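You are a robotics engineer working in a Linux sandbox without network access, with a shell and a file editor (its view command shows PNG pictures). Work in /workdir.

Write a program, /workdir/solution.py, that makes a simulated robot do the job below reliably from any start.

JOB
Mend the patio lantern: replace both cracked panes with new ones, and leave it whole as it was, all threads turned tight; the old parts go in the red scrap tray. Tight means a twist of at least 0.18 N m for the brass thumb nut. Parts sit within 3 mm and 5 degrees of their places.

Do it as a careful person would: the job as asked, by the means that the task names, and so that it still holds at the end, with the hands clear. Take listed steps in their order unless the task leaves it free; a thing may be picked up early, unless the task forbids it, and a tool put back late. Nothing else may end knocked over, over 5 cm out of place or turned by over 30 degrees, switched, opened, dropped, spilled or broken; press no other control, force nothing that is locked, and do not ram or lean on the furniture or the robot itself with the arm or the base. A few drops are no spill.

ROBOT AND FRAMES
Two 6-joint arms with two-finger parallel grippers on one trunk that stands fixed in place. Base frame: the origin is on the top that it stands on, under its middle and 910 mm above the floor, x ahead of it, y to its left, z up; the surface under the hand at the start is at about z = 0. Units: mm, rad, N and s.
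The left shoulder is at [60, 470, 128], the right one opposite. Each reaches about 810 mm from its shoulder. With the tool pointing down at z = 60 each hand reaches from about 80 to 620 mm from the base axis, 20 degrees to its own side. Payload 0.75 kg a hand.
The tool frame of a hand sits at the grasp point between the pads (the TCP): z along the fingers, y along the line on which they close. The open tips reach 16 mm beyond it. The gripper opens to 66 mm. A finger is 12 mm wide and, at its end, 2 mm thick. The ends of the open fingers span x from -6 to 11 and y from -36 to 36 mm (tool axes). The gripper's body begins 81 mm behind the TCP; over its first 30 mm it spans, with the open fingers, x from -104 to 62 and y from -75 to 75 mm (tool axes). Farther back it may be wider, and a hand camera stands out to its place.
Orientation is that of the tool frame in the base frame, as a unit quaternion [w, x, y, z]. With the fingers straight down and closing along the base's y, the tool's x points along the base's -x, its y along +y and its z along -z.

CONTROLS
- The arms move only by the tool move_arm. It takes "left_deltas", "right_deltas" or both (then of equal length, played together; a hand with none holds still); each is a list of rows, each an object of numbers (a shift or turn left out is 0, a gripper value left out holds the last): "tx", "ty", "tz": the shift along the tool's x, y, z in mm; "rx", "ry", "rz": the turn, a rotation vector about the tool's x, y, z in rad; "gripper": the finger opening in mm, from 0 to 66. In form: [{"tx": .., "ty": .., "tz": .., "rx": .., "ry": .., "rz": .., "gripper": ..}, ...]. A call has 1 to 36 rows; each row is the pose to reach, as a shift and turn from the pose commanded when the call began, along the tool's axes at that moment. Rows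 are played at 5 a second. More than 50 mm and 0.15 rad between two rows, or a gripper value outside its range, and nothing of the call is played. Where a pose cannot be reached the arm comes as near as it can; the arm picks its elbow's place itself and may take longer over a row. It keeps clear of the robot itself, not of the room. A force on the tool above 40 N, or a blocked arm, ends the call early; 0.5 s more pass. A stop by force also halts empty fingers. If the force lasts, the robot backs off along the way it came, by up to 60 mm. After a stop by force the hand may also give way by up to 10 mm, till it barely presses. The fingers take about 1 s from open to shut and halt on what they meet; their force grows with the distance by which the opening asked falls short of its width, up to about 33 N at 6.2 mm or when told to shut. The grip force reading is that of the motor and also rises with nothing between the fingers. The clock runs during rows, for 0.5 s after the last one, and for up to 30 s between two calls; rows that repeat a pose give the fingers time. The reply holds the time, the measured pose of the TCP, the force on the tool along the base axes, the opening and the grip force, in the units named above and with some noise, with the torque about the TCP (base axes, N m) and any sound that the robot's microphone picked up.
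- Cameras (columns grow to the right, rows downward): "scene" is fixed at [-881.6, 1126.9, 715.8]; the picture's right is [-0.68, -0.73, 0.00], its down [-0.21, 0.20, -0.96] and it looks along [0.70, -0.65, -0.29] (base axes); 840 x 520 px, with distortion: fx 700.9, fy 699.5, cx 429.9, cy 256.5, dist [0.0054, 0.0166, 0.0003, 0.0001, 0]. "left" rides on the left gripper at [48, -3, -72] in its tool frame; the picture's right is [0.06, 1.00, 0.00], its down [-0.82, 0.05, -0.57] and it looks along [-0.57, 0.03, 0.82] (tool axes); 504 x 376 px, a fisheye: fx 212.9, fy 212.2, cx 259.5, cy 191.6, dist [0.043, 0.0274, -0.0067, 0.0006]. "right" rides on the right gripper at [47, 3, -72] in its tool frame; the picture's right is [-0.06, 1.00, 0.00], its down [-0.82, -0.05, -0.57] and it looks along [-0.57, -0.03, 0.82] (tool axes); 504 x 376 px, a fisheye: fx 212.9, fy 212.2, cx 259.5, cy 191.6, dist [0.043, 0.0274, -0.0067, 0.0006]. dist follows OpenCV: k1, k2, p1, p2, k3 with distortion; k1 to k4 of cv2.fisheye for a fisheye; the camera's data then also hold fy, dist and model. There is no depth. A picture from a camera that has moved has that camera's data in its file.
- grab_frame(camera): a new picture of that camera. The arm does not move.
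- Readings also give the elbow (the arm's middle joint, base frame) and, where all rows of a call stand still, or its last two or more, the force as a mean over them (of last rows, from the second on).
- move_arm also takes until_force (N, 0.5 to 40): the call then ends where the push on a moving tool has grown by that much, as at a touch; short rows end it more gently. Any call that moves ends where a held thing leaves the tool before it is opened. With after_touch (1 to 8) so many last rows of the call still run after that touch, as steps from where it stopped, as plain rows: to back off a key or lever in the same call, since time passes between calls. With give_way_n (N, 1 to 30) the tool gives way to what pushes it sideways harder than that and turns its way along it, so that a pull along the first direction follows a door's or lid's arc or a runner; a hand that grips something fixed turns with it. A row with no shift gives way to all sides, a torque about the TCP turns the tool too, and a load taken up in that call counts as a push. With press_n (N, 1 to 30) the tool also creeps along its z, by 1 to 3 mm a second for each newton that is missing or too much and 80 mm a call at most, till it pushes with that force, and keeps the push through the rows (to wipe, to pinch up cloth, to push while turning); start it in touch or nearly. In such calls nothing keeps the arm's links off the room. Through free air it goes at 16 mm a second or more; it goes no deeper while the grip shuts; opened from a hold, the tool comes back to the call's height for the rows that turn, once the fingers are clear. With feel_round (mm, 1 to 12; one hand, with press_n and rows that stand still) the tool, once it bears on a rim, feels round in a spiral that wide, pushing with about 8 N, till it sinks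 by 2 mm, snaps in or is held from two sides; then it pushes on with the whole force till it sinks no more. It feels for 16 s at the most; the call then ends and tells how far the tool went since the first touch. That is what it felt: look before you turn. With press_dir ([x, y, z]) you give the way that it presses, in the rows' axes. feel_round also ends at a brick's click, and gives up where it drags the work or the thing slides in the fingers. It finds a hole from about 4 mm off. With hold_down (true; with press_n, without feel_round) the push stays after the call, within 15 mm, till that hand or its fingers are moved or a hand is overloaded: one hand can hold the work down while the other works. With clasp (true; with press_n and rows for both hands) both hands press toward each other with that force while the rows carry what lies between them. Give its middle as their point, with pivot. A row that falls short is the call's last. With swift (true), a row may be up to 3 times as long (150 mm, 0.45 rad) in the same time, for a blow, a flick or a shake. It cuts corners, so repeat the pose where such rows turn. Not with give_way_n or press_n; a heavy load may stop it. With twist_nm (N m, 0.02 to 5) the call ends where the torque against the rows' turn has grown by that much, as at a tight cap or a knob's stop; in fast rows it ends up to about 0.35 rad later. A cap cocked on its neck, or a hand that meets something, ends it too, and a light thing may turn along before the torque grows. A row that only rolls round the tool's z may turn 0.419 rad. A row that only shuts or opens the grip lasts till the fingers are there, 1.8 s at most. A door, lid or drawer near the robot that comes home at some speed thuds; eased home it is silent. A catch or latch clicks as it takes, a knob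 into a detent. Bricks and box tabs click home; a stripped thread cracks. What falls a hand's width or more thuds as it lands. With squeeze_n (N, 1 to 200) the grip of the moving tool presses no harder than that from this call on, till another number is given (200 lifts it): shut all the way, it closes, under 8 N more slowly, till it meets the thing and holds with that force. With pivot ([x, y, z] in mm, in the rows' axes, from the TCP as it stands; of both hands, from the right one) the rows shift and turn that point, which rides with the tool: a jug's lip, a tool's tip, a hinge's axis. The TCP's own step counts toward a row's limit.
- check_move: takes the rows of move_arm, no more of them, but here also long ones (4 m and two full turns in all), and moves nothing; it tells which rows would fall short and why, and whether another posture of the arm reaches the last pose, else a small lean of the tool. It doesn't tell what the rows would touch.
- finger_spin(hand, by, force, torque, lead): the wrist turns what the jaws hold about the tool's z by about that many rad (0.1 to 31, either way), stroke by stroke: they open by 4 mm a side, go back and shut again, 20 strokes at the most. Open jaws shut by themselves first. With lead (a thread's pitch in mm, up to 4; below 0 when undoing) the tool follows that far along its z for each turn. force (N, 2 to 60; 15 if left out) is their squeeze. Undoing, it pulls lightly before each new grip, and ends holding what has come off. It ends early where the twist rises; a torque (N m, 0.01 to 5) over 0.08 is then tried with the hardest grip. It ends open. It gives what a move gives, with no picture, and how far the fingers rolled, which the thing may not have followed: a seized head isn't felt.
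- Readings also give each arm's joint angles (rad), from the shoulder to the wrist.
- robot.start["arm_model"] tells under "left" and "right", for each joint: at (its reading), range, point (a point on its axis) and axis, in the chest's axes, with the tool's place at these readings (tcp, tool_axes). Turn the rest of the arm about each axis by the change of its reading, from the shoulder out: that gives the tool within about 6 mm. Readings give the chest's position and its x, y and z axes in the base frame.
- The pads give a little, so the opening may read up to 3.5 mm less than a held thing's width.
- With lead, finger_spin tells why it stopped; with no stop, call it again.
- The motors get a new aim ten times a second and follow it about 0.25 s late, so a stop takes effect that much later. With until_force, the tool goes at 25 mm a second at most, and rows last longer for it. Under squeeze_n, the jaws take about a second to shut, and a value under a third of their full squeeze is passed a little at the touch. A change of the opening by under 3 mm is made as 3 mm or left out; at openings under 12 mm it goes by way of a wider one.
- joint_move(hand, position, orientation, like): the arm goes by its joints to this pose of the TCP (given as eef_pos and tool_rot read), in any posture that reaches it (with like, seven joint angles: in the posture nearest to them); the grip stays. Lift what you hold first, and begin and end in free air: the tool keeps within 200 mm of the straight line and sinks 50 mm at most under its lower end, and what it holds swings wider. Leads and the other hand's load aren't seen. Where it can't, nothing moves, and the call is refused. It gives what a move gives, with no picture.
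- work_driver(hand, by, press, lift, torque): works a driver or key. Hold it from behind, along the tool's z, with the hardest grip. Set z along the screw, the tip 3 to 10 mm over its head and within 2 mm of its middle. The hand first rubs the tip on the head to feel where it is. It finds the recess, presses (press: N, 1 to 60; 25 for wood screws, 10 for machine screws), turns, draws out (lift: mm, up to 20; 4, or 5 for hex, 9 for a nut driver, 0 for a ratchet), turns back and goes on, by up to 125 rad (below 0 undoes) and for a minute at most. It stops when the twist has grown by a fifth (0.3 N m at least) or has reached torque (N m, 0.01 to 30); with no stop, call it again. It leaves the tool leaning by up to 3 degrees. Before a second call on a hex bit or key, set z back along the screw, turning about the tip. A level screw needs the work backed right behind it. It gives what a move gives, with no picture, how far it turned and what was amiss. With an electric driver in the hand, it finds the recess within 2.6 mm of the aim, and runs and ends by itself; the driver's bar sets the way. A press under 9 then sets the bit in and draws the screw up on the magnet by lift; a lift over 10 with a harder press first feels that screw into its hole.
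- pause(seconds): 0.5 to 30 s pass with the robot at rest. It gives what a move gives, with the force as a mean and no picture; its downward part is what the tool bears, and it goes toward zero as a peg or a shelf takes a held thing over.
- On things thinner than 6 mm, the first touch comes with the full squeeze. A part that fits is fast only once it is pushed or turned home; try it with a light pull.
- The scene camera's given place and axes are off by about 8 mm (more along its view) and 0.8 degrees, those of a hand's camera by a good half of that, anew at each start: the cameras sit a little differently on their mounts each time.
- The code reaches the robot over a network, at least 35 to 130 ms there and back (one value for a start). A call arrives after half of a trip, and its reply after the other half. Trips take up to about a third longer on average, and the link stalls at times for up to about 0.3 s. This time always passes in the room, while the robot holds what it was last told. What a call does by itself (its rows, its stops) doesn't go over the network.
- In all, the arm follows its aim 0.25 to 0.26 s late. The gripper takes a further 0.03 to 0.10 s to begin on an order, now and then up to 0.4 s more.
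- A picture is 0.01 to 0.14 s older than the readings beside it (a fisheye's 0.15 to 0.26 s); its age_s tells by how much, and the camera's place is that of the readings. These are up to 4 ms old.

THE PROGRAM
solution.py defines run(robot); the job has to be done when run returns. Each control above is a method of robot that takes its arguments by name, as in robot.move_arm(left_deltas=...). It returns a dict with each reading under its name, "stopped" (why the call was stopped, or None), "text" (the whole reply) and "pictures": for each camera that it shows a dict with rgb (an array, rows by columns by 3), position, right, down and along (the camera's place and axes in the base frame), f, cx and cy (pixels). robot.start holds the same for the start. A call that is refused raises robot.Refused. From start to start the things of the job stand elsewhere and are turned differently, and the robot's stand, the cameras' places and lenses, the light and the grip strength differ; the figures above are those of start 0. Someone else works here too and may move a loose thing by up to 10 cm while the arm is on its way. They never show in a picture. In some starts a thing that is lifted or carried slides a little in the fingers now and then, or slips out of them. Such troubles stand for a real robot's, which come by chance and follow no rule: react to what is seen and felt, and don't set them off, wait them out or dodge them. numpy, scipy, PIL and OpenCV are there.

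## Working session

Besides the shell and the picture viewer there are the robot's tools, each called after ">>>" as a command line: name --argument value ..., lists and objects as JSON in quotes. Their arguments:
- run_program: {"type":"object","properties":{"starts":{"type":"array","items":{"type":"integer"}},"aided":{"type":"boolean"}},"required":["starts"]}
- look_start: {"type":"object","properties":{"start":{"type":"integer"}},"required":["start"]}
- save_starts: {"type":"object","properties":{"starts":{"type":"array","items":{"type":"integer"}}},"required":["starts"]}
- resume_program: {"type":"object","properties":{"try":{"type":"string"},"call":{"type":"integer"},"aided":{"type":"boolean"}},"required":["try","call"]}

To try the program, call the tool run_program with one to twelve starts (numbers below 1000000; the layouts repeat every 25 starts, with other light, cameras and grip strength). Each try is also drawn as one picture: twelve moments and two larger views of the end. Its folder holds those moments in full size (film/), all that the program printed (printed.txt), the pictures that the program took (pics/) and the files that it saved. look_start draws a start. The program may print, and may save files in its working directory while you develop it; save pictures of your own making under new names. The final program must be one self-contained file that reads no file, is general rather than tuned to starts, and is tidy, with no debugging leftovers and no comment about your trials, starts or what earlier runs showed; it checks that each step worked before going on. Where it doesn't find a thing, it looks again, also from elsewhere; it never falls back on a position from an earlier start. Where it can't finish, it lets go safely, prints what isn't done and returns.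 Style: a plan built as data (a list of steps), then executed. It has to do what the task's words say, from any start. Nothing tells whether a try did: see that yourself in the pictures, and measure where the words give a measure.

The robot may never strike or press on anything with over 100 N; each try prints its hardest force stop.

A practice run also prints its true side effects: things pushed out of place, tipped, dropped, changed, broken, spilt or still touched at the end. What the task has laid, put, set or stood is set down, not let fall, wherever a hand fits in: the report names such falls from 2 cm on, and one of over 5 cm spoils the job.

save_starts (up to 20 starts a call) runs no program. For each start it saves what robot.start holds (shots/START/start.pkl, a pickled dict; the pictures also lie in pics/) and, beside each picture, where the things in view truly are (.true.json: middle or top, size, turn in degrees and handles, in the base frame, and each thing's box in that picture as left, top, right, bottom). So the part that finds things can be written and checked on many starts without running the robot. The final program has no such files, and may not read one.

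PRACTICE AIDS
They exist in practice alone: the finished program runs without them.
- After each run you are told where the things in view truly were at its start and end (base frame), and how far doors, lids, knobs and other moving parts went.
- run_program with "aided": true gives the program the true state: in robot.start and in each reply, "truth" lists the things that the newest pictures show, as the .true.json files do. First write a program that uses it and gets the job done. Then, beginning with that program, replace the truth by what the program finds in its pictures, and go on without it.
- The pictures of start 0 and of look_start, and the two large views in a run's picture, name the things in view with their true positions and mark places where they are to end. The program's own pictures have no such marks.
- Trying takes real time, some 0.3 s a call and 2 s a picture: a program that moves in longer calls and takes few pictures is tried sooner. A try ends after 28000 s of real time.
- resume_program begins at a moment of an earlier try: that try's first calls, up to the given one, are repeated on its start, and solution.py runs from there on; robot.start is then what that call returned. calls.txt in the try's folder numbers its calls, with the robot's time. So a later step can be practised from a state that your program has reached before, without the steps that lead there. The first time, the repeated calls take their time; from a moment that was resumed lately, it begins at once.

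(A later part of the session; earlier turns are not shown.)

```bash
cd /workdir && cat src/e_world.py src/f_finding.py
```

```text
# --------------------------------------------------------------------- world

FINGER_BALLS = np.array([(3, 1, 9, 5), (1, 4, -6, 9), (0, 8, -26, 16), (0, 14, -50, 24)], float)
HAND_BALLS = np.array([(x, y, -96, 15) for x in np.linspace(-89, 47, 5) for y in np.linspace(-60, 60, 5)]
                      + [(50, 0, -80, 24), (0, 0, -150, 50), (0, 0, -200, 45)])
FIXTURES = [(shift(-30, 0, 0), (45, 45, 0, 300)), (shift(10, 480, 0), (125, 115, 0, 90)),
            (shift(10, -480, 0), (125, 115, 0, 90))]
TABLE = (np.eye(4), (2000, 2000, -50, 0))
UNSEEN = (np.eye(4), (2000, 2000, 0, 235))
WORK_AREA = np.array([(-20, -830), (600, 830)])

Load = namedtuple("Load", "name pose balls hang")
Sighting = namedtuple("Sighting", "view name stay fit focus")


def as_load(name, T):
    """A thing in the hand, at pose T in the tool frame."""
    points = carry(T, [(x * half_x, y * half_y, z) for half_x, half_y, bottom, top in KINDS[name].hull
                       for x, y, z in product((-1, -0.5, 0, 0.5, 1), (-1, 0, 1), (bottom, (bottom + top) / 2, top))])
    return Load(name, T, np.c_[points, np.full(len(points), 2.0)], points[:, 2].max())


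def box_gap(points, T, hull):
    """Signed distance of points from a box (half widths, bottom, top) at pose T."""
    half_x, half_y, bottom, top = hull
    out = np.abs(carry(inv(T), points) - (0, 0, (bottom + top) / 2)) - (half_x, half_y, (top - bottom) / 2)
    return np.linalg.norm(np.maximum(out, 0), axis=-1) + np.minimum(out.max(axis=-1), 0)


def arm_balls(arm, q, opening):
    """Balls (x, y, z, radius) that cover forearm, hand and load."""
    frames = links(arm.side, q + arm.offsets)
    finger = FINGER_BALLS + (0, opening / 2, 0, 0)
    local = np.vstack([finger, finger * (1, -1, 1, 1), HAND_BALLS] + ([arm.load.balls] if arm.load else []))
    forearm = np.linspace(frames[2][:3, 3], frames[4][:3, 3], 5)
    return np.vstack([np.c_[carry(frames[-1], local[:, :3]), local[:, 3]], np.c_[forearm, np.full(5, 40.0)]])


class World:
    """The two arms and what is known about the things on the table."""

    def __init__(self, robot):
        self.robot = robot
        self.arms = [Arm(robot, side) for side in SIDE]
        self.poses = {}
        self.mounted = dict.fromkeys(SEATS, 0.0)
        self.stocked = {0, 1}
        self.cracked, self.empty, self.fallen = set(), set(), set()
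        self.sightings = []
        self.worker = self.home = None
        self.surveyed = False

    def other(self, arm):
        return self.arms[arm is self.arms[0]]

    def seat(self, name):
        """A mounted part's pose in the lantern: a nut that isn't run down stands higher."""
        return shift(z=self.mounted.get(name, 0.0)) @ SEATS[name]

    def solids(self, name):
        solids = KINDS[name].solids(np.zeros(3))
        if name == "lantern":
            if "roof" in self.mounted:
                solids = [solids[0], Box("blue", (-60, -60, 28), (60, 60, 153), traced=False)]
            else:
                corners = [carry(W, [(-43, -1.5, 0), (43, 1.5, PANE_HEIGHT)])
                           for k, W in enumerate(WINDOWS) if k not in self.empty]
                solids += [Box("glass", ends.min(axis=0), ends.max(axis=0), traced=False) for ends in corners]
            for part in self.mounted:
                if part != "frame" or "roof" not in self.mounted:
                    solids += KINDS[part].solids(self.seat(part)[:3, 3])
        if name == "block":
            solids += [Box("glass", SLOTS[k][:3, 3] + (-PANE_HALF, -4, 26), SLOTS[k][:3, 3] + (PANE_HALF, 4, 113),
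                           traced=False) for k in self.stocked]
        return solids

    def others(self, view, *names):
        """The bodies that may hide a thing in a view."""
        bodies = [(name, inv(view.pose) @ T) for name, T in self.poses.items()]
        if view.load:
            bodies.append((view.load.name, inv(view.arm.mount) @ view.load.pose))
        return [(T, self.solids(name)) for name, T in bodies if name not in names]

    def obstacles(self, skip=()):
        """Boxes to keep clear of, the table first. Nothing is known of the far side beyond the loose parts."""
        far = max([520.0] + [T[0, 3] for name, T in self.poses.items() if name in PARTS]) + 25
        boxes = [TABLE, *FIXTURES, (shift(far + 200), (200, 900, 0, 280))]
        if not {"lantern", "block", "tray"} <= set(self.poses):
            boxes.append(UNSEEN)
        placed = dict(self.poses)
        if "lantern" in placed:
            placed.update({part: placed["lantern"] @ self.seat(part) for part in self.mounted})
        return boxes + [(T, hull) for name, T in placed.items() if name not in skip for hull in KINDS[name].hull]

    def tray_rims(self):
        return [(self.poses["tray"] @ shift(*(way * middle)), (*half, 0, 30)) for way in (1, -1)
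                for middle, half in ((118.5 * X, (1.5, 85)), (83.5 * Y, (120, 1.5)))]

    def level(self, point):
        """The height of the surface on which a nut would rest at this place."""
        tops = (("lantern", (70, 70), 157.0), ("block", (60, 55), 34.0), ("tray", (120, 85), TRAY_FLOOR))
        return next((top for name, half, top in tops
                     if np.all(np.abs(carry(inv(self.poses[name]), point)[:2]) < half)), 0.0)

    def gaps(self, arm, postures, opening=None, obstacles=None):
        """How much room the arm has in each posture."""
        balls = np.array([arm_balls(arm, q, arm.opening if opening is None else opening) for q in postures])
        centres = balls[..., :3]
        gaps = [box_gap(centres, T, hull) for T, hull in obstacles or self.obstacles()]
        other = self.other(arm)
        theirs = arm_balls(other, other.joints, other.opening)
        gaps.append((np.linalg.norm(centres[:, :, None] - theirs[:, :3], axis=-1) - theirs[:, 3]).min(axis=-1))
        return (np.min(gaps, axis=0) - balls[..., 3]).min(axis=1)

    def handiest(self, arm, options, opening, obstacles, costs=None, room=4.0):
        """Of several series of tool poses, the index of the most convenient one that the arm can go through."""
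        ranked = []
        for index, poses in enumerate(options):
            postures = [arm.solve(T, 0.008) for T in poses]
            if all(q is not None for q in postures) and np.ptp(postures, axis=0).max() < 2.5:
                way, wrist = np.linalg.norm(postures[0] - arm.joints), np.abs(postures[0][3:] - (0, 1.5, 0)).max()
                waist = max(max(SIDE[arm.side] * q[0] for q in postures) - 1.26, 0)
                ranked.append((0.1 * way + 0.3 * wrist + 20 * waist + (costs[index] if costs else 0), index, postures))
        return next((index for _, index, postures in sorted(ranked)
                     if self.gaps(arm, postures, opening, obstacles).min() > room), None)

    def routes(self, arm, T):
        """Ways to a tool pose as series of postures, the low and short ones first."""
        last = arm.need(T)
        ends = [[None if P is None else arm.need(P) for P in (arm.raised(arm.tool, rise), arm.raised(T, rise))]
                for rise in (45, 100, 170, 230)]
        hubs = [np.array([q[0], -0.15, 1.25, 0.0, 2.04, q[5]]) for q in (arm.joints, last)]
        ways = [[]] + [way for up, over in ends for way in ([up], [over], [up, over])]
        ways += [[up, *hubs, over] for up, over in ends]
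        return [[q for q in way if q is not None] + [last] for way in ways]

    def travel(self, arm, T, gripper=None):
        """Take the hand to a pose by the first route that keeps clear of everything."""
        opening = max(arm.opening, gripper or 0)
        best = None
        for route in self.routes(arm, T):
            stops = [arm.joints, *route]
            postures = np.vstack([np.linspace(a, b, 14) for a, b in zip(stops, stops[1:])])
            gaps = self.gaps(arm, postures, opening)
            points = np.array([forward(arm.side, q)[:3, 3] for q in postures])
            near_ends = [gaps[end] + 0.25 * np.linalg.norm(points - points[end], axis=1) for end in (0, -1)]
            spare = (gaps - np.minimum(np.min(near_ends, axis=0), 25)).min()
            if best is None or spare > best[0]:
                best = spare, route
            if spare > -3:
                break
        if best[0] < -20:
            raise Trouble(f"the {arm.side} arm has no free way to {np.round(T[:3, 3])}")
        arm.swing(best[1], gripper)

    def rest(self, arm):
        """Draw an arm back to its own side."""
        if abs(arm.tool[1, 3]) < 400 or arm.tool[2, 3] < 300:
            self.travel(arm, pose(shoulder(arm.side) + (250, 0, 210)) @ DOWN)

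# ------------------------------------------------------------ finding things

SURE, UNSURE, FALLEN = (12, 12, 2.5, 0.012, 0.012, 0.06), (25, 25, 20, 0.08, 0.08, 0.1), (25, 25, 20, 0.2, 0.2, 0.2)
AIM = unit([-0.17, 0, 1])


def good(found, count=30):
    return found.quality > 0.6 and found.count >= count


def recognise(world, view, name, focus, reach=160):
    """Fit a thing in a view: at its last place, else at any patch of its colour within reach of that."""
    kind, last, solids = KINDS[name], world.poses.get(name), world.solids(name)
    others, least = world.others(view, name), 14 if kind is NUT else 40
    doubt = FALLEN if name in world.fallen else SURE if world.surveyed else UNSURE
    if last is not None:
        found = fit(view, inv(view.pose) @ last, solids, doubt, focus, others)
        if good(found, least) and found.quality > 0.72:
            return found
    seeds = [flat(*at[:2], level, 0 if last is None else yaw_of(last))
             for level in ({0, last[2, 3]} if name in world.fallen else {0})
             for at, width in blobs(view, kind.colour, level + kind.height)
             if 0.3 < width / kind.width < 2.2 and np.all((WORK_AREA[0] < at[:2]) & (at[:2] < WORK_AREA[1]))
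             and (last is None or np.linalg.norm(at[:2] - last[:2, 3]) < reach)]
    twins = [T for other, T in world.poses.items() if other != name and KINDS[other] is kind]
    seeds = [T for T in seeds if all(apart(T, twin) > 18 for twin in twins)][:6] + ([] if last is None else [last])
    guesses = search(view, seeds, solids, kind.period, min(0.6 * kind.width, 63))
    if last is not None and kind.period:
        period = np.pi / 2 if name == "lantern" and world.surveyed else kind.period
        guesses = [flat(*T[:3, 3], yaw_of(last) + wrap(yaw_of(T) - yaw_of(last), period)) for T in guesses]
    fits = [fit(view, inv(view.pose) @ T, solids, doubt, focus, others, (16, 10, 6, 3, 2)) for T in guesses[:6]]
    fits = [found for found in fits
            if good(found, least) and all(apart(view.pose @ found.pose, twin) > 18 for twin in twins)]
    return max(fits, key=lambda found: found.quality, default=None)


def viewpoints(world, arm, target, distances, elevations, room):
    """Postures from which the hand's camera sees a target between its fingers."""
    postures = []
    aside = np.cross(Y, AIM)
    for distance, elevation in product(distances, np.array(elevations) * DEG):
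        for azimuth in np.arange(0, 360, 30 if elevation < 1.5 else 360) * DEG:
            toward = about(Z, azimuth) @ about(Y, np.pi / 2 + elevation)
            for roll in np.arange(0, 360, 45) * DEG:
                R = (toward @ about(Z, roll))[:3, :3] @ np.array([aside, Y, AIM])
                q = arm.solve(pose(target - distance * R @ AIM - R @ arm.mount[:3, 3], R), 0.02)
                if q is not None and abs(q[3]) < 1.3:
                    postures.append(q)
    if not postures:
        return []
    return [q for q, gap in zip(postures, world.gaps(arm, postures, 66)) if gap > room]


def look_from(world, arm, q, gripper=66):
    world.travel(arm, forward(arm.side, q + arm.offsets), None if arm.load else gripper)
    return arm.look()


def overviews(world, arm, target):
    """Views of a target from above, beginning with the handiest one and then from well apart."""
    postures = viewpoints(world, arm, target, (280, 350), (90, 70, 50), 35)
    used = []
    while postures and len(used) < 4:
        def cost(q):
            spacing = min((np.linalg.norm(q - p) for p in used), default=0)
            return 3 * tilt_of(forward(arm.side, q) @ DOWN) + 0.2 * np.linalg.norm(q - arm.joints) - min(spacing, 2)
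        used.append(postures.pop(int(np.argmin([cost(q) for q in postures]))))
        yield look_from(world, arm, used[-1])


def locate(world, arm, name, focus=(0, 0, 0), here=True):
    """Look at a thing and renew its pose; returns how far its focus was from where it was thought to be."""
    last = world.poses[name]

    def views():
        if here:
            yield arm.look()
        yield from overviews(world, arm, carry(last, Z * KINDS[name].height))

    for attempt, view in enumerate(views()):
        found = recognise(world, view, name, focus, 160 + 100 * max(attempt - 1, 0))
        if found:
            T = view.pose @ found.pose
            if name not in world.fallen:
                T = levelled(T, focus)
                T[2, 3] = last[2, 3] if name in PARTS else T[2, 3]
            world.poses[name] = T
            return apart(T, last, focus)
    raise Trouble(f"the {name} is not to be seen")


# --------------------------------------------------------------- calibration

STATIONS = [(205, 190, 0, 66), (310, 200, 0, 40), (230, 320, 0, 22), (320, 150, 90, 66), (320, 420, 0, 66),
            (250, 150, -90, 66), (150, 260, 90, 66)]
MIDDLE = {"lantern": Z * 150, "block": Z * 34, "tray": Z * 30}
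JOINT_DOUBT = 0.04
POSE_NOISE = np.array([0.9, 0.9, 0.9, 0.004, 0.004, 0.004])


def sightings_of(world, name, arm=None):
    """The sightings of a thing at its present place."""
    found = [s for s in world.sightings if s.name == name]
    return [s for s in found if s.stay == found[-1].stay and arm in (None, s.view.arm)]


def calibrate(world):
    """Fit the joint offsets of both arms, and the places of the things, to all sightings; returns the misfits."""
    stays = {(s.name, s.stay): flat(*carry(s.view.pose @ s.fit.pose, s.focus)[:2], 0, yaw_of(s.view.pose @ s.fit.pose))
             for s in world.sightings}
    noise = np.diag(POSE_NOISE ** 2)
    weights = [np.linalg.cholesky(np.linalg.inv(s.fit.covariance + noise)).T for s in world.sightings]

    def unpack(x):
        places = {stay: T @ flat(*d[:2], 0, d[2]) for (stay, T), d in zip(stays.items(), x[12:].reshape(-1, 3))}
        return dict(zip(world.arms, x[:12].reshape(2, 6))), places

    def misfit(x):
        offsets, places = unpack(x)
        errors = []
        for s, weight in zip(world.sightings, weights):
            camera = forward(s.view.arm.side, s.view.joints + offsets[s.view.arm]) @ s.view.arm.mount
            focus = pose(s.focus)
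            errors.append(weight @ twist(inv(camera @ s.fit.pose @ focus) @ places[s.name, s.stay] @ focus))
        return np.concatenate(errors)

    x = np.zeros(12 + 3 * len(stays))
    spread = np.r_[np.full(12, JOINT_DOUBT), np.tile([100, 100, 0.5], len(stays))]
    for scale in (30, 3):
        x, _ = robust_solve(misfit, x, spread, scale, 1.0, 3)
    offsets, places = unpack(x)
    for arm in world.arms:
        arm.offsets = offsets[arm]
    for s in world.sightings:
        s.view.pose = forward(s.view.arm.side, s.view.joints + s.view.arm.offsets) @ s.view.arm.mount
        world.poses[s.name] = places[s.name, s.stay]
    return np.linalg.norm(misfit(x).reshape(-1, 6), axis=1)


def note(world, view, name):
    """Add a view of a thing to the calibration. A thing that doesn't agree with earlier views has been moved."""
    view.pose = forward(view.arm.side, view.joints + view.arm.offsets) @ view.arm.mount
    found = recognise(world, view, name, MIDDLE[name], 260)
    if found:
        stay = max((s.stay for s in world.sightings if s.name == name), default=0)
        world.sightings.append(Sighting(view, name, stay, found, MIDDLE[name]))
        if calibrate(world).max() > 12:
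            world.sightings[-1] = world.sightings[-1]._replace(stay=stay + 1)
            if calibrate(world).max() > 12:
                world.sightings.pop()
                calibrate(world)
                return False
    return bool(found)


def most_telling(world, arm, postures):
    """The posture whose view of the lantern tells most about the arm's joint offsets."""
    target = carry(world.poses["lantern"], MIDDLE["lantern"])

    def information(q):
        J = np.vstack([screws(arm.side, q, target), np.eye(6)[[0, 1, 5]]]) / POSE_NOISE
        distance = np.linalg.norm(forward(arm.side, q)[:3, 3] - target)
        return J @ J.T / (1 + (distance / 150) ** 2)

    known = np.diag(np.r_[np.full(6, JOINT_DOUBT), 100, 100, 1] ** -2.0)
    known = known + sum(information(s.view.joints) for s in sightings_of(world, "lantern", arm))
    return int(np.argmax([np.linalg.slogdet(known + information(q))[1] - 0.15 * abs(q[5] - arm.joints[5])
                          for q in postures]))


def first_looks(world):
    """Look over the table with both hands until the lantern, the block and the tray have been seen."""
    views = {arm: [] for arm in world.arms}
    for count, (x, y, yaw, opening) in enumerate(STATIONS):
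        for arm in sorted(world.arms, key=lambda arm: abs(arm.tool[1, 3])):
            world.travel(arm, flat(x, -y * SIDE[arm.side], 325, yaw * DEG * SIDE[arm.side]) @ DOWN, opening)
            views[arm].append(arm.look())
        if count >= 2:
            for arm in world.arms:
                arm.mount = fit_mount(arm.side, views[arm])
            for name, arm in product([name for name in MIDDLE if name not in world.poses], world.arms):
                any(note(world, view, name) for view in views[arm][::-1])
            if set(MIDDLE) <= set(world.poses):
                return views
    raise Trouble("not to be seen: " + ", ".join(name for name in MIDDLE if name not in world.poses))


def survey(world):
    """Find the things of the job, and learn how the arms and their cameras truly sit."""
    views = first_looks(world)
    for arm in sorted(world.arms, key=lambda arm: abs(arm.tool[1, 3])):
        world.rest(world.other(arm))
        postures = []
        for count in range(10):
            seen = len(sightings_of(world, "lantern", arm))
            if seen >= 7:
                break
            if count < 3:
                postures = viewpoints(world, arm, carry(world.poses["lantern"], Z * 125), (220, 280, 340),
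                                      (90, 70, 55, 40), 40 if seen else 70)
            if postures:
                views[arm].append(look_from(world, arm, postures.pop(most_telling(world, arm, postures))))
                note(world, views[arm][-1], "lantern")
        for name in ("block", "tray"):
            if world.poses[name][1, 3] * SIDE[arm.side] < 80:
                any(note(world, view, name) for view in overviews(world, arm, carry(world.poses[name], MIDDLE[name])))
        arm.mount = fit_mount(arm.side, views[arm])
    calibrate(world)
    if min(len(sightings_of(world, "lantern", arm)) for arm in world.arms) < 4:
        raise Trouble("the lantern has not been seen well enough")
    world.surveyed = True


# -------------------------------------------------------------------- cracks

def crack_marks(world, view, T):
    """For each window of the lantern at T in a view: how many pixels show it, and how strong its thin lines are."""
    solids = body_solids(np.zeros(3)) + [Box("blue", (-48, -48, 28), (48, 48, POST_TOP))]
    solids += roof_solids(SEATS["roof"][:3, 3]) + frame_solids(SEATS["frame"][:3, 3])
    windows = [(T @ W, [Box(f"pane {k}", (-40, -1.5, 14), (40, 1.5, 100))]) for k, W in enumerate(WINDOWS)]
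    pixels = np.stack(np.meshgrid(*map(np.arange, view.size)), axis=-1)
    _, found = cast([(T, solids), *windows, *world.others(view, "lantern")], view.rays(pixels))
    square = np.ones((5, 5), np.uint8)
    hidden = cv2.morphologyEx((likeness("black", view.rgb) > 0.5).astype(np.uint8), cv2.MORPH_OPEN, square)
    light = cv2.GaussianBlur(view.rgb[..., 0], (0, 0), 0.6)
    lines = cv2.morphologyEx(light, cv2.MORPH_TOPHAT, square) / (cv2.blur(light, (9, 9)) + 1e-3)
    masks = [cv2.erode(((found == f"pane {k}") & (hidden == 0) & view.inside(pixels)).astype(np.uint8), square) > 0
             for k in range(len(WINDOWS))]
    return [(mask.sum(), np.percentile(lines[mask], 97) if mask.any() else 0.0) for mask in masks]


def window_views(world, windows):
    """Further views from outside of the windows that are still in doubt."""
    for attempt, k, arm in product(range(2), range(len(WINDOWS)), world.arms):
        if k in windows():
            W = world.poses["lantern"] @ WINDOWS[k] @ shift(z=PANE_HEIGHT / 2)
            postures = viewpoints(world, arm, W[:3, 3], (180 + 50 * attempt, 280), (50, 38, 26), 35)
            facing = [-unit(carry(inv(W) @ forward(arm.side, q), arm.mount[:3, 3]))[1] for q in postures]
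            if max(facing, default=0) > 0.45:
                world.rest(world.other(arm))
                view = look_from(world, arm, postures[int(np.argmax(facing))])
                found = recognise(world, view, "lantern", MIDDLE["lantern"])
                if found:
                    yield view, found.pose


def find_cracks(world):
    """Tell the two cracked panes from the two sound ones."""
    marks = [(0, 0.0)] * len(WINDOWS)

    def seen(low, high):
        return {k for k, (area, lines) in enumerate(marks) if area > 500 and low < lines <= high}

    def in_doubt():
        return set(range(len(WINDOWS))) - seen(0.28, np.inf) - seen(0, 0.16)

    known = [(s.view, s.fit.pose) for s in sightings_of(world, "lantern")]
    for count, (view, T) in enumerate(chain(known, window_views(world, in_doubt)), 1):
        marks = list(map(max, marks, crack_marks(world, view, T)))
        cracked, sound = seen(0.28, np.inf), seen(0, 0.16)
        if count >= len(known) and max(len(cracked), len(sound)) == 2:
            world.cracked = cracked if len(cracked) == 2 else cracked | in_doubt()
            return
    raise Trouble("the cracked panes can't be told from the sound ones")
```

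```bash
cd /workdir && cat src/g_handling.py src/h_walking.py
```

```text
# ------------------------------------------------------------------ handling

SPAN = 593.0
TOUCH = 5.0


def shortfall(arm, places, height, spare=0.0):
    """How far places (x + iy) lie outside the room in which an arm holds its tool upright at some height."""
    x, y, z = shoulder(arm.side)
    offset = places - complex(x, y)
    reach = np.sqrt(SPAN ** 2 - (height + HAND - z) ** 2)
    beyond = SIDE[arm.side] * (np.angle(offset) - arm.offsets[0]) - JOINT_HIGH[0] + 0.012
    return np.hypot(np.maximum(np.abs(offset) - reach + spare, 0), np.maximum(beyond * np.abs(offset) + spare, 0))


def lean_of(T):
    return tilt_of(T @ DOWN)


def with_roll(arm, T, roll):
    """The same tool pose but for the reading of the last joint."""
    q = backward(arm.side, T)
    return T if q is None else T @ about(Z, roll + arm.offsets[5] - q[5])


def hover(world, arm, name, target, rise, opening=None, focus=(0, 0, 0)):
    """Stay over a thing until a look finds it where it was aimed at; target gives the tool pose from the thing's."""
    for attempt in range(5):
        T = target(world.poses[name])
        grasp, over = inv(world.poses[name]) @ T, arm.above(T, rise)
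        world.travel(arm, over, opening)
        if locate(world, arm, name, focus) < 9 and (attempt or apart(arm.tool, over) < 20):
            if apart(arm.tool, over) > 20:
                world.travel(arm, over, opening)
            return world.poses[name] @ grasp
    raise Trouble(f"the {name} doesn't stay in one place")


def approach(world, arm, name, target, rise, opening, focus=(0, 0, 0)):
    """Bring the open fingers round a thing; returns the tool pose."""
    T = hover(world, arm, name, target, rise, opening, focus)
    over = arm.above(T, 0.7 * rise)
    arm.follow(arm.straight(arm.tool, over, 5) + arm.straight(over, T, 6))
    miss = arm.tool[:3, 3] - T[:3, 3]
    if np.linalg.norm([*miss[:2], max(miss[2], 0)]) > 6 or arm.settle(T, tries=6) > 2.5:
        raise Trouble(f"the fingers don't get round the {name}")
    return T


def seize(arm, name, T):
    """Shut the fingers on a part that stands at T."""
    if abs(arm.grip(0) - PARTS[name].width) > min(4, 0.7 * PARTS[name].width):
        raise Trouble(f"the fingers have missed the {name}")
    grasp = inv(arm.tool) @ T
    arm.load = as_load(name, grasp)


def lift(arm, rise, slow=12):
    """Go up, gently at first."""
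    T = arm.tool
    over = arm.above(T, slow)
    arm.follow(arm.straight(T, over, 3) + arm.straight(over, arm.above(T, rise), 9))


def let_go(arm, rise=45, opening=None):
    """Take the push off a load that has been set down, open the fingers and go up."""
    load, arm.load = arm.load, None
    arm.follow([arm.joints], lead=0, relax=False)
    arm.grip(opening or PARTS[load.name].opening)
    lift(arm, rise, min(rise, 30))


def measure_load(world, arm):
    """Renew where a part sits in the hand, in which it may have slid; False if it can't be made out."""
    view, load, fits = arm.look(), arm.load, []
    focus = inv(load.pose)[:3, 3] * (1, 1, 0.5)
    for x, z in product((0, 6, -6, 12, -12), (0, 6)):
        fits.append(fit(view, inv(arm.mount) @ shift(x, 0, z) @ load.pose, world.solids(load.name),
                        (3, 3, 3, 0.04, 0.04, 0.04), focus, reaches=(16, 10, 6, 3, 2)))
        if fits[-1].quality > 0.85:
            break
    found = max(fits, key=lambda found: found.quality)
    if good(found, 14):
        arm.load = as_load(load.name, arm.mount @ found.pose)
    return good(found, 14)


def descend(arm, goal, point=(0, 0, 0), stride=1.6, steer=False, touch=TOUCH):
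    """Go down by strides until a point of the tool is at its height in the goal; False if the load bears before.

    With steer, the point is kept right over its goal until it is about to touch."""
    height, last = carry(goal, point)[2], arm.aim
    goal = shift(z=min(carry(last, point)[2] - height, 0)) @ goal
    stops, first, trim = arm.straight(last, goal, stride), arm.need(last), np.zeros(6)
    for count, q in enumerate(stops + [arm.need(shift(z=-1.4 * k) @ goal) for k in range(1, 5)], 1):
        at = carry(arm.tool, point)
        if steer and at[2] > height + 5:
            trim += 0.7 * arm.steering(point, [*(carry(goal, point) - at)[:2], yaw_of(goal @ inv(arm.tool))])
        arm.follow(np.linspace(first, q + trim, 3 + int(stride / 6))[1:], relax=False, start=first)
        first = q + trim
        if arm.bearing > touch:
            return False
        if (steer or count >= len(stops)) and carry(arm.tool, point)[2] < height + 0.8:
            return True
    return False


def touch_down(arm, T, early=14.0, late=10.0):
    """Lower a load onto what lies under it, which it meets at about T."""
    if not descend(arm, shift(z=early) @ T, stride=12):
        raise Trouble(f"the {arm.load.name} meets something too early")
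    if descend(arm, shift(z=-late) @ T) or arm.bearing < TOUCH:
        raise Trouble(f"nothing bears the {arm.load.name}")


def spiral(radius):
    angles = np.sqrt(np.linspace(0, 1, int(2.2 * radius ** 2) + 6)) * 2 * np.pi * radius / 1.5
    radii = radius * angles / angles[-1]
    moves = np.c_[radii * np.cos(angles), radii * np.sin(angles), 0 * angles]
    return np.vstack([moves, np.linspace(moves[-1], (0, 0, 0), 4)[1:]])


def sweep(direction, width):
    return np.outer(np.interp(np.linspace(0, 4, int(6 * width) + 1), range(5), (0, width, 0, -width, 0)), direction)


def sink(arm, goal, point, searches, steer=False):
    """Lower a load by one stage and feel about where it is held up; returns the sideways shift that let it pass."""
    if descend(arm, goal, point, steer=steer):
        return np.eye(4)
    for moves in searches:
        arm.jiggle(point, moves)
        at, wanted = carry(arm.tool, point), carry(goal, point)
        slip = shift(*(at - wanted)[:2]) @ around(wanted, Z, yaw_of(arm.tool @ inv(goal)))
        if arm.bearing < TOUCH and descend(arm, slip @ goal, point):
            return slip
    return None


def bare_places(world, arm, name, obstacles):
    """Places on the table for a part, best first: near the lantern, and with room to take it up again."""
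    radius = np.hypot(*KINDS[name].hull[0][:2])
    places = np.array([complex(x, y) for x, y in product(range(120, 541, 10), range(-780, 781, 10))])
    points = np.c_[places.real, places.imag, np.zeros(len(places))]
    gaps = np.array([box_gap(points, T, (*hull[:2], -500, 500)) for T, hull in obstacles])
    room, headroom = gaps.min(axis=0), gaps[[T[2, 3] + hull[3] > 80 for T, hull in obstacles]].min(axis=0)
    from_shoulder = np.abs(places - complex(*shoulder(arm.side)[:2]))
    cost = (0.5 * np.abs(places - complex(*world.poses["lantern"][:2, 3])) + 2 * shortfall(arm, places, 50, 100)
            + 2 * np.maximum(radius + 35 - room, 0) + 4 * np.maximum(160 - headroom, 0))
    usable = (shortfall(arm, places, 150, 0.6 * radius) == 0) & (from_shoulder > 200 + 0.6 * radius)
    usable &= (room > 0.7 * radius + 15) & (np.abs(places.imag) + radius < WORK_AREA[1, 1])
    return points[usable][np.argsort(cost[usable])]


def free_place(world, arm):
    """A tool pose that has the load upright on the table; a nut leaves the best places to roof and frame."""
    name, obstacles = arm.load.name, world.obstacles()[1:]
    for large in ("roof", "frame"):
        if KINDS[name] is NUT and large in world.mounted:
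            spots = bare_places(world, arm, large, obstacles)
            obstacles += [(pose(spot), (85, 85, 0, 20)) for spot in spots[:1]]
    for spot in bare_places(world, arm, name, obstacles)[::3]:
        options = [[flat(*spot, yaw * DEG) @ inv(arm.load.pose)] for yaw in range(0, 360, 30)]
        index = world.handiest(arm, options, PARTS[name].opening, obstacles, room=15)
        if index is not None:
            return options[index][0]
    raise Trouble("there is no free place on the table")

# ---------------------------------------------------------- walking the lantern
# The lantern is too heavy to lift. Held by its chimney and tipped onto a corner, it can be swung about that corner.

PIVOTS, FINE_PIVOTS = (np.array([(*68 * corner, angle * DEG) for corner, angle in product(CORNERS, angles) if angle])
                       for angles in (range(-36, 37, 12), range(-36, 37, 6)))
RIM = np.outer(70 + 1j * np.arange(-70, 70, 14), [1, 1j, -1, -1j]).ravel()
CHIMNEY, TIP = 192.0, 3 * DEG
CHIMNEY_GRASPS = [flat(0, 0, CHIMNEY, yaw * DEG) @ DOWN @ about(Y, lean * DEG)
                  for yaw, lean in product(range(0, 360, 15), (0, 10, -10, 18, -18, 24, -24, 30, -30))]


def planar(T):
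    return complex(*T[:2, 3]), np.exp(1j * yaw_of(T))


def outside(points, half_x, half_y):
    return np.hypot(np.maximum(np.abs(points.real) - half_x, 0), np.maximum(np.abs(points.imag) - half_y, 0))


def clearance(world, place, heading):
    """The room that the lantern's foot has at these places and headings."""
    rim = place[..., None] + heading[..., None] * RIM
    room = np.full(place.shape, np.inf)
    for T, (half_x, half_y, bottom, _) in world.obstacles(("lantern", *SEATS))[1:]:
        at, turn = planar(T)
        if bottom == 0 and box_gap(world.poses["lantern"][:3, 3], T, (half_x, half_y, 0, 1)) < 450:
            room = np.minimum(room, outside((rim - at) / turn, half_x, half_y).min(axis=-1))
    return room


def search_walk(world, miss, menus, spare):
    """The fewest pivots (x, y, angle), one from each menu, that bring the miss to zero; None if there are none."""
    place, heading = (np.array([value]) for value in planar(world.poses["lantern"]))
    if miss(place, heading, 0.0)[0] == 0:
        return []
    least_room = min(5 + spare, clearance(world, place, heading)[0] - 2)
    routes, cost = np.zeros((1, 0, 3)), np.zeros(1)
    for menu in menus:
        corners, turns = menu[:, :2] @ [[1], [1j]], np.exp(1j * np.outer(menu[:, 2], [0, 1 / 3, 2 / 3, 1]))
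        places = place[:, None, None] + heading[:, None, None] * corners * (1 - turns)
        headings = heading[:, None, None] * turns
        room = clearance(world, places[..., 1:], headings[..., 1:]).min(axis=-1)
        lean = np.min([shortfall(arm, places, CHIMNEY).max(axis=-1) for arm in world.arms], axis=0)
        costs = cost[:, None] + lean / 60 + 0.5 * np.abs(menu[:, 2]) + np.maximum(30 - room, 0) / 20
        parent, choice = np.nonzero((room > least_room) & (lean < 89 - spare))
        place, heading, cost = places[parent, choice, -1], headings[parent, choice, -1], costs[parent, choice]
        routes, misses = np.concatenate([routes[parent], menu[choice, None]], axis=1), miss(place, heading, spare)
        if np.any(misses == 0):
            return list(routes[np.argmin(np.where(misses == 0, cost + miss(place, heading, 16.0) / 5, np.inf))])
        if len(cost) > 500:
            order = np.argsort(misses + 10 * cost)
            cells = np.round(np.c_[place.real / 10, place.imag / 10, np.angle(heading) / 0.2][order])
            keep = order[np.sort(np.unique(cells, axis=0, return_index=True)[1])[:500]]
            place, heading, cost, routes = place[keep], heading[keep], cost[keep], routes[keep]
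    return None


def plan_walk(world, miss, rest=()):
    """A route close to the rest of an earlier one, else a new one."""
    close = [np.array([(x, y, np.clip(angle + change * DEG, -0.72, 0.72)) for change in range(-6, 7, 3)])
             for x, y, angle in rest]
    routes = (search_walk(world, miss, *way) for way in ((close, 3), ([PIVOTS] * 8, 9), ([FINE_PIVOTS] * 8, 4)))
    return next((route for route in routes if route is not None), None)


def pivot(world, corner, angle):
    """Tip the lantern onto a corner, swing it about that corner and let it down again."""
    def stance(L, tip, turn):
        return L @ around(corner, Z, turn) @ around(corner, unit(np.cross(Z, corner)), TIP * tip)

    def grasp_for(arm, L):
        stances = [L, stance(L, 1, 0), stance(L, 1, angle / 2), stance(L, 1, angle), stance(L, 0, angle)]
        index = world.handiest(arm, [[S @ G for S in stances] for G in CHIMNEY_GRASPS], 60,
                               world.obstacles(("lantern", "roof")), [4 * lean_of(G) for G in CHIMNEY_GRASPS])
        if index is None:
            raise Trouble("there is no grasp by which to swing the lantern")
        return L @ CHIMNEY_GRASPS[index]

    ends = np.array([planar(stance(world.poses["lantern"], 0, turn))[0] for turn in (0, angle)])
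    arm = min(world.arms,
              key=lambda arm: shortfall(arm, ends, CHIMNEY).max() + 0.02 * apart(arm.tool, world.poses["lantern"]))
    world.rest(world.other(arm))
    approach(world, arm, "lantern", lambda L: grasp_for(arm, L), 60, 60, Z * CHIMNEY)
    L = world.poses["lantern"]
    world.home = L if world.home is None else world.home
    if abs(arm.grip(0) - PARTS["roof"].width) > 4:
        raise Trouble("the fingers have missed the chimney")
    grasp, extra = inv(L) @ arm.tool, np.zeros(3)
    count = int(abs(angle) / (8 * DEG)) + 1
    stages = [(np.linspace(0.1, 1, 8), np.zeros(8)), (np.ones(1), np.zeros(1))]
    stages += [(np.ones(5), angle * (i + np.linspace(0.2, 1, 5)) / count) for i in range(count)]
    stages += [(np.linspace(0.9, 0, 8), np.full(8, angle))]
    for tips, turns in stages:
        stances = [stance(L, tip, turn) for tip, turn in zip(tips, turns)]
        push = [tip * (11 * S[:3, :3] @ unit(corner) + 3 * Z + extra) for tip, S in zip(tips, stances)]
        arm.follow([arm.need(S @ grasp) for S in stances], push=push, relax=tips[-1] == 0)
        error = (stances[-1] @ grasp - arm.tool)[:3, 3] * (1, 1, 0)
        extra = extra + 0.4 * error
        if np.linalg.norm(error) > 22:
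            arm.follow([arm.joints], lead=0)
            break
    world.poses["lantern"] = levelled(arm.tool @ inv(grasp), Z * CHIMNEY)
    arm.grip(60)
    lift(arm, 62, 30)
    locate(world, arm, "lantern", Z * CHIMNEY)


def walk(world, miss):
    """Pivot the lantern until miss(place, heading, spare) is zero, adjusting the route after each look."""
    route = []
    for _ in range(16):
        route = plan_walk(world, miss, route[1:])
        if route is None:
            raise Trouble("there is no way to walk the lantern")
        if not route:
            return
        pivot(world, route[0] * (1, 1, 0), route[0][2])
    raise Trouble("the lantern doesn't get to its place")


def out_of_place(world, arm, balls):
    """A measure of how far the lantern is from where an arm can work on it and it is clear of these balls."""
    spots = [(0j, 230)] + [(planar(SEATS[nut])[0], 212) for nut in SEATS if KINDS[nut] is NUT]
    spots += [(planar(WINDOWS[k])[0], 256) for k in world.cracked]
    balls = balls[balls[:, 2] - balls[:, 3] < STUD_TIP + 10]

    def miss(place, heading, spare):
        room = outside((balls[:, :2] @ (1, 1j) - place[:, None]) / heading[:, None], 57, 57) - balls[:, 3]
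        return np.max([shortfall(arm, place + heading * spot, height, spare) for spot, height in spots]
                      + [9 + spare - room.min(axis=1)], axis=0)
    return miss


def choose_worker(world):
    """The arm for which the lantern has to be walked least, if possible one that reaches the new panes itself."""
    for pairs in ([(arm, arm) for arm in world.arms], [(arm, world.other(arm)) for arm in world.arms]):
        choices = []
        for (worker, fetcher), skip in product(pairs, (tuple(SEATS), ("lantern", *SEATS))):
            picks = [block_grasp(world, fetcher, world.poses["block"], k, skip) for k in world.stocked]
            if all(T is not None for T in picks):
                miss = out_of_place(world, worker, np.vstack([arm_balls(fetcher, fetcher.need(T), 24) for T in picks]))
                route = plan_walk(world, miss)
                if route is not None:
                    choices.append((len(route) + max(map(lean_of, picks)) / (10 * DEG), worker, miss))
        if choices:
            return min(choices, key=lambda choice: choice[0])[1:]
    raise Trouble("the lantern and the new panes are out of reach")


def walk_within_reach(world):
    """Bring the lantern to where one arm reaches all of it from above."""
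    for arm in world.arms:
        world.rest(arm)
    world.worker, miss = choose_worker(world)
    walk(world, miss)
    world.rest(world.other(world.worker))


def walk_home(world):
    if world.home is not None:
        at, turn = planar(world.home)
        walk(world, lambda place, heading, spare: np.maximum(np.abs(place - at) - 22 + spare, 0)
             + 100 * np.maximum(np.abs(np.angle(heading / turn)) - (13 - spare / 2) * DEG, 0))
```

```bash
cd /workdir && cat src/i_parts.py src/k_plan.py src/l_run.py
```

```text
# ------------------------------------------------------- roof, frame and nuts

STROKE, STROKE_RISE, NUT_START = 5.48, 0.87, 6.0
TIGHT = 0.30
AIMS = [(0, 0)] + [(1.8 * np.cos(angle), 1.8 * np.sin(angle)) for angle in np.array([0, 2, 4, 1, 3, 5]) * np.pi / 3]


def seat_of(world, name):
    return world.poses["lantern"] @ world.seat(name)


def serves_at_seat(world, arm, name, grasp):
    """Whether a part held like this can be put on the lantern."""
    poses = [shift(z=rise) @ seat_of(world, name) @ grasp for rise in (0, 30)]
    return lean_of(grasp) < 8 * DEG and (KINDS[name] is NUT or world.handiest(arm, [poses], 40, FIXTURES) is not None)


def part_grasp(world, arm, name, T):
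    """The tool pose to take a part at T with; if possible an upright one that also serves at the part's seat."""
    grasps = [G @ around((3, 0, 8), Y, lean * DEG) for lean, G in product(range(-45, 46, 15), PARTS[name].grasps)]
    on_lantern = T[2, 3] > 100
    obstacles = world.obstacles((name, "lantern", *SEATS) if on_lantern else (name,))[1:]
    costs = [5 * lean_of(G) + 2 * (not serves_at_seat(world, arm, name, G))
             + 0.01 * apart(seat_of(world, name) @ G, pose(shoulder(arm.side))) for G in grasps]
    index = world.handiest(arm, [[T @ G, shift(z=28) @ T @ G] for G in grasps], PARTS[name].opening, obstacles, costs)
    if index is None:
        raise Trouble(f"there is no grasp for the {name}")
    return T @ grasps[index]


def park(world, arm):
    """Set the part in the hand down on the table, and note where it is."""
    name, T = arm.load.name, free_place(world, arm)
    place = T @ arm.load.pose
    world.travel(arm, arm.above(T, 45))
    measure_load(world, arm)
    touch_down(arm, place @ inv(arm.load.pose))
    world.poses[name] = flat(*(arm.tool @ arm.load.pose)[:2, 3], 1.0, yaw_of(place))
    let_go(arm, 62)
    locate(world, arm, name)


def take_up(world, arm, name):
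    """Take a loose part from where it lies."""
    approach(world, arm, name, lambda T: part_grasp(world, arm, name, T), 62, PARTS[name].opening)
    seize(arm, name, world.poses[name])
    del world.poses[name]
    world.fallen.discard(name)
    lift(arm, 50, 25)


def fetch(world, arm, name):
    """Take a parked part in a grasp that serves at its seat, setting it down elsewhere first if need be."""
    for _ in range(3):
        take_up(world, arm, name)
        if serves_at_seat(world, arm, name, inv(arm.load.pose)):
            return
        park(world, arm)
    raise Trouble(f"the {name} can't be taken as it has to be held")


def note_fall(world, name, T):
    """A part has slipped from the fingers at T: it is to be looked for below, on the lantern or on the table."""
    over_lantern = np.abs(carry(inv(world.poses["lantern"]), T[:3, 3])[:2]).max() < 80
    world.poses[name] = flat(*T[:2, 3], SEATS[name][2, 3] + 8 if over_lantern else 0, yaw_of(T))
    world.fallen.add(name)


def gather_fallen(world):
    """Find each part that has fallen, and park it properly."""
    for name in list(world.fallen):
        locate(world, world.worker, name, here=False)
        take_up(world, world.worker, name)
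        park(world, world.worker)


def lift_off(world, name):
    """Take the roof or the frame off the studs and park it."""
    arm = world.worker
    if name in world.mounted:
        approach(world, arm, "lantern", lambda L: part_grasp(world, arm, name, L @ SEATS[name]), 55,
                 PARTS[name].opening, SEATS[name][:3, 3])
        seize(arm, name, seat_of(world, name))
        del world.mounted[name]
        lift(arm, 50, STUD_TIP + 3 - SEATS[name][2, 3])
    if arm.load:
        park(world, arm)


def thread_on(world, arm, name, offset):
    """Lower the part in the hand over the studs, feeling for them where it is held up; False if it doesn't go on."""
    height, point = STUD_TIP - SEATS[name][2, 3], arm.load.pose[:3, 3]
    seat = seat_of(world, name)
    if KINDS[name] is NUT:
        seat = flat(*seat[:3, 3], yaw_of(arm.tool @ arm.load.pose))
    T = shift(*offset) @ seat @ inv(arm.load.pose)
    arm.line(shift(z=height + 11) @ T, 4)
    end = NUT_START if KINDS[name] is NUT else 0.0
    for stage, rise in enumerate((height - 3.5, end + 3) if height - end > 10 else (height - 3.5,)):
        slip = sink(arm, shift(z=rise) @ T, point, [spiral(2.5)] * (stage + 1), steer=stage == 0)
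        if slip is None:
            return False
        T = slip @ T
    return not descend(arm, shift(z=end - 4) @ T, point)


def put_back(world, name):
    """Put a parked part on the studs again. Roof and frame hide the lantern, so it is looked at before."""
    arm, is_nut = world.worker, KINDS[name] is NUT
    focus = SEATS[name][:3, 3] * (1, 1, 0) + Z * 160
    rise = STUD_TIP + 14 - SEATS[name][2, 3]

    def target(L):
        T = L @ SEATS[name] @ inv(arm.load.pose)
        return with_roll(arm, T, -STROKE / 2) if is_nut else T

    if name in world.mounted:
        return
    if arm.load:
        park(world, arm)
    if not is_nut:
        hover(world, arm, "lantern", lambda L: part_grasp(world, arm, name, L @ SEATS[name]), rise, 66, focus)
    fetch(world, arm, name)
    for offset in AIMS:
        if is_nut:
            hover(world, arm, "lantern", target, rise, None, focus)
        else:
            world.travel(arm, arm.above(target(world.poses["lantern"]), rise))
        if not measure_load(world, arm):
            raise Trouble(f"the {name} is not to be made out in the hand")
        if thread_on(world, arm, name, offset):
            world.mounted[name] = NUT_START if is_nut else 0.0
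            let_go(arm, 40)
            return
        lift(arm, 20)
    raise Trouble(f"the {name} doesn't go on the studs")


def reach_for_nut(world, arm, name, roll):
    """Bring the open fingers round a nut on its stud; returns the tool pose for the nut when it is run down."""
    grasp = world.seat(name) @ NUT_PART.grasps[0]
    T = approach(world, arm, "lantern", lambda L: with_roll(arm, L @ grasp, roll), 34, 36, grasp[:3, 3])
    return shift(z=-world.mounted[name]) @ T


def grip_nut(arm, name, squeeze=200):
    if abs(arm.grip(0, squeeze) - NUT_PART.width) > 4:
        raise Trouble(f"the fingers have missed the {name}")


def felt_place(T, touches):
    """Shift a tool pose onto a nut. Each touch, a pose of the shut fingers, tells where it is along their line."""
    lines = np.array([touch[:2, 1] for touch in touches])
    gaps = [touch[:2, 1] @ (touch - T)[:2, 3] for touch in touches]
    return shift(*np.linalg.solve(lines.T @ lines + 0.1 * np.eye(2), lines.T @ gaps)) @ T


def comes_free(arm):
    """Pull lightly at what the fingers hold."""
    here, height = arm.joints, arm.tool[2, 3]
    up = arm.need(shift(z=5) @ arm.tool)
    arm.follow([up, up], relax=False)
    if arm.tool[2, 3] - height > 1.5 and arm.bearing > -TOUCH:
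        return True
    arm.follow([here], lead=0)
    return False


def unscrew(world, name):
    """Turn a nut off its stud and park it."""
    arm = world.worker
    if name in world.mounted:
        T = reach_for_nut(world, arm, name, STROKE / 2)
        for stroke in range(14):
            grip_nut(arm, name, 15 if stroke else 200)
            gripped = arm.tool
            arm.roll(-STROKE)
            T = felt_place(T, [gripped, arm.tool])
            world.mounted[name] = min(world.mounted[name] + STROKE_RISE, NUT_START)
            if world.mounted[name] == NUT_START and comes_free(arm):
                break
            arm.grip(34)
            arm.roll(STROKE)
            arm.settle(shift(z=world.mounted[name]) @ T, 1.0)
        else:
            raise Trouble(f"the {name} doesn't come off")
        seize(arm, name, arm.tool @ inv(NUT_PART.grasps[0]))
        del world.mounted[name]
        lift(arm, 30)
    if arm.load:
        park(world, arm)


def resisting_twist(arm):
    return -arm.reading("torque") @ arm.tool[:3, 2]


def snug_up(arm):
    """Turn on in small steps; True once the twist shows the nut to be tight."""
    twists = []
    while arm.joints[5] < JOINT_HIGH[5] - 0.1:
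        arm.roll(0.04 if twists and twists[-1] > 0.2 else 0.08)
        twists.append(resisting_twist(arm))
        if len(twists) >= 2 and np.mean(twists[-2:]) > TIGHT:
            return True
        if len(twists) >= 8 and np.mean(twists[-4:]) > 0.24 and np.mean(twists[-4:]) < np.mean(twists[-8:-4]) + 0.02:
            return True
        if len(twists) >= 6 and max(twists[-3:]) < 0.1:
            return False
    return False


def tighten(world, name):
    """Run a nut down its stud and turn it tight."""
    arm = world.worker
    T = reach_for_nut(world, arm, name, -STROKE / 2)
    seated = False
    for _ in range(18):
        grip_nut(arm, name)
        gripped = arm.tool
        if seated and snug_up(arm):
            if world.mounted[name] > 2.5:
                raise Trouble(f"the {name} jams before it is down")
            world.mounted[name] = 0.0
            arm.grip(36)
            lift(arm, 34)
            return
        seated = not seated and (not arm.roll(STROKE, twist_nm=0.12) or resisting_twist(arm) > 0.14)
        T = felt_place(T, [gripped, arm.tool])
        world.mounted[name] = max(world.mounted[name] - STROKE_RISE * (arm.joints[5] / STROKE + 0.5), 0.0)
        arm.grip(34)
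        if not arm.anchored:
            arm.anchor()
        arm.roll(-STROKE / 2 - arm.joints[5])
        arm.settle(shift(z=world.mounted[name]) @ T, 0.8)
    raise Trouble(f"the {name} doesn't get tight")

# ---------------------------------------------------------------------- plan

def clear_hands(world):
    for arm in world.arms:
        world.rest(arm)


Step = namedtuple("Step", "words action arguments")
PLAN = [Step("survey the table", survey, ()),
        Step("find the cracked panes", find_cracks, ()),
        Step("walk the lantern within reach", walk_within_reach, ()),
        Step("take off the first nut", unscrew, ("first nut",)),
        Step("take off the second nut", unscrew, ("second nut",)),
        Step("take off the roof", lift_off, ("roof",)),
        Step("take off the frame", lift_off, ("frame",)),
        Step("scrap the first cracked pane", scrap_pane, (1,)),
        Step("scrap the second cracked pane", scrap_pane, (2,)),
        Step("fit the first new pane", fit_pane, (1,)),
        Step("fit the second new pane", fit_pane, (2,)),
        Step("put back the frame", put_back, ("frame",)),
        Step("put back the roof", put_back, ("roof",)),
        Step("put back the first nut", put_back, ("first nut",)),
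        Step("tighten the first nut", tighten, ("first nut",)),
        Step("put back the second nut", put_back, ("second nut",)),
        Step("tighten the second nut", tighten, ("second nut",)),
        Step("walk the lantern home", walk_home, ()),
        Step("clear the hands", clear_hands, ())]


def back_off(world):
    """After a trouble, get both hands into free air."""
    for arm in world.arms:
        if not arm.anchored:
            arm.anchor()
        if world.gaps(arm, [arm.joints])[0] < 15 and not arm.load:
            arm.grip(min(arm.opening + 14, 66))
        for _ in range(3):
            if world.gaps(arm, [arm.joints])[0] < 15:
                lift(arm, 45, 30)


def look_round(world):
    """Look at all things anew, since one that is in the way may have been moved."""
    for name in list(world.poses):
        arm = min(world.arms, key=lambda arm: apart(world.poses[name], pose(shoulder(arm.side))))
        world.rest(world.other(arm))
        locate(world, arm, name, here=False)
    clear_hands(world)


def perform(world, step):
    """Try a step until it has worked; False if it won't."""
    for attempt in range(6):
        try:
            if attempt:
                back_off(world)
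                gather_fallen(world)
            if attempt == 3:
                look_round(world)
            step.action(world, *step.arguments)
            return True
        except (Trouble, world.robot.Refused) as trouble:
            print(f"{step.words}: {trouble}")
            if isinstance(trouble, Slip) and trouble.name == "pane":
                note_pane_fall(world, trouble.pose)
            elif isinstance(trouble, Slip):
                note_fall(world, trouble.name, trouble.pose)
    return False


def put_away(world):
    """Set down whatever the hands still hold: a pane in the tray, a part on the table."""
    for arm in world.arms:
        if arm.load and arm.load.name == "pane":
            if tray_laying(world, arm, 2) is None:
                hand_over(world, arm)
                arm = world.other(arm)
            lay_in_tray(world, arm, 2)
        elif arm.load:
            park(world, arm)


def run(robot):
    world = World(robot)
    for number, step in enumerate(PLAN):
        if not perform(world, step):
            for action in (back_off, put_away, clear_hands):
                perform(world, Step("let go safely", action, ()))
            print("Not done: " + "; ".join(later.words for later in PLAN[number:]) + ".")
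            return
    print("The lantern is mended.")
```

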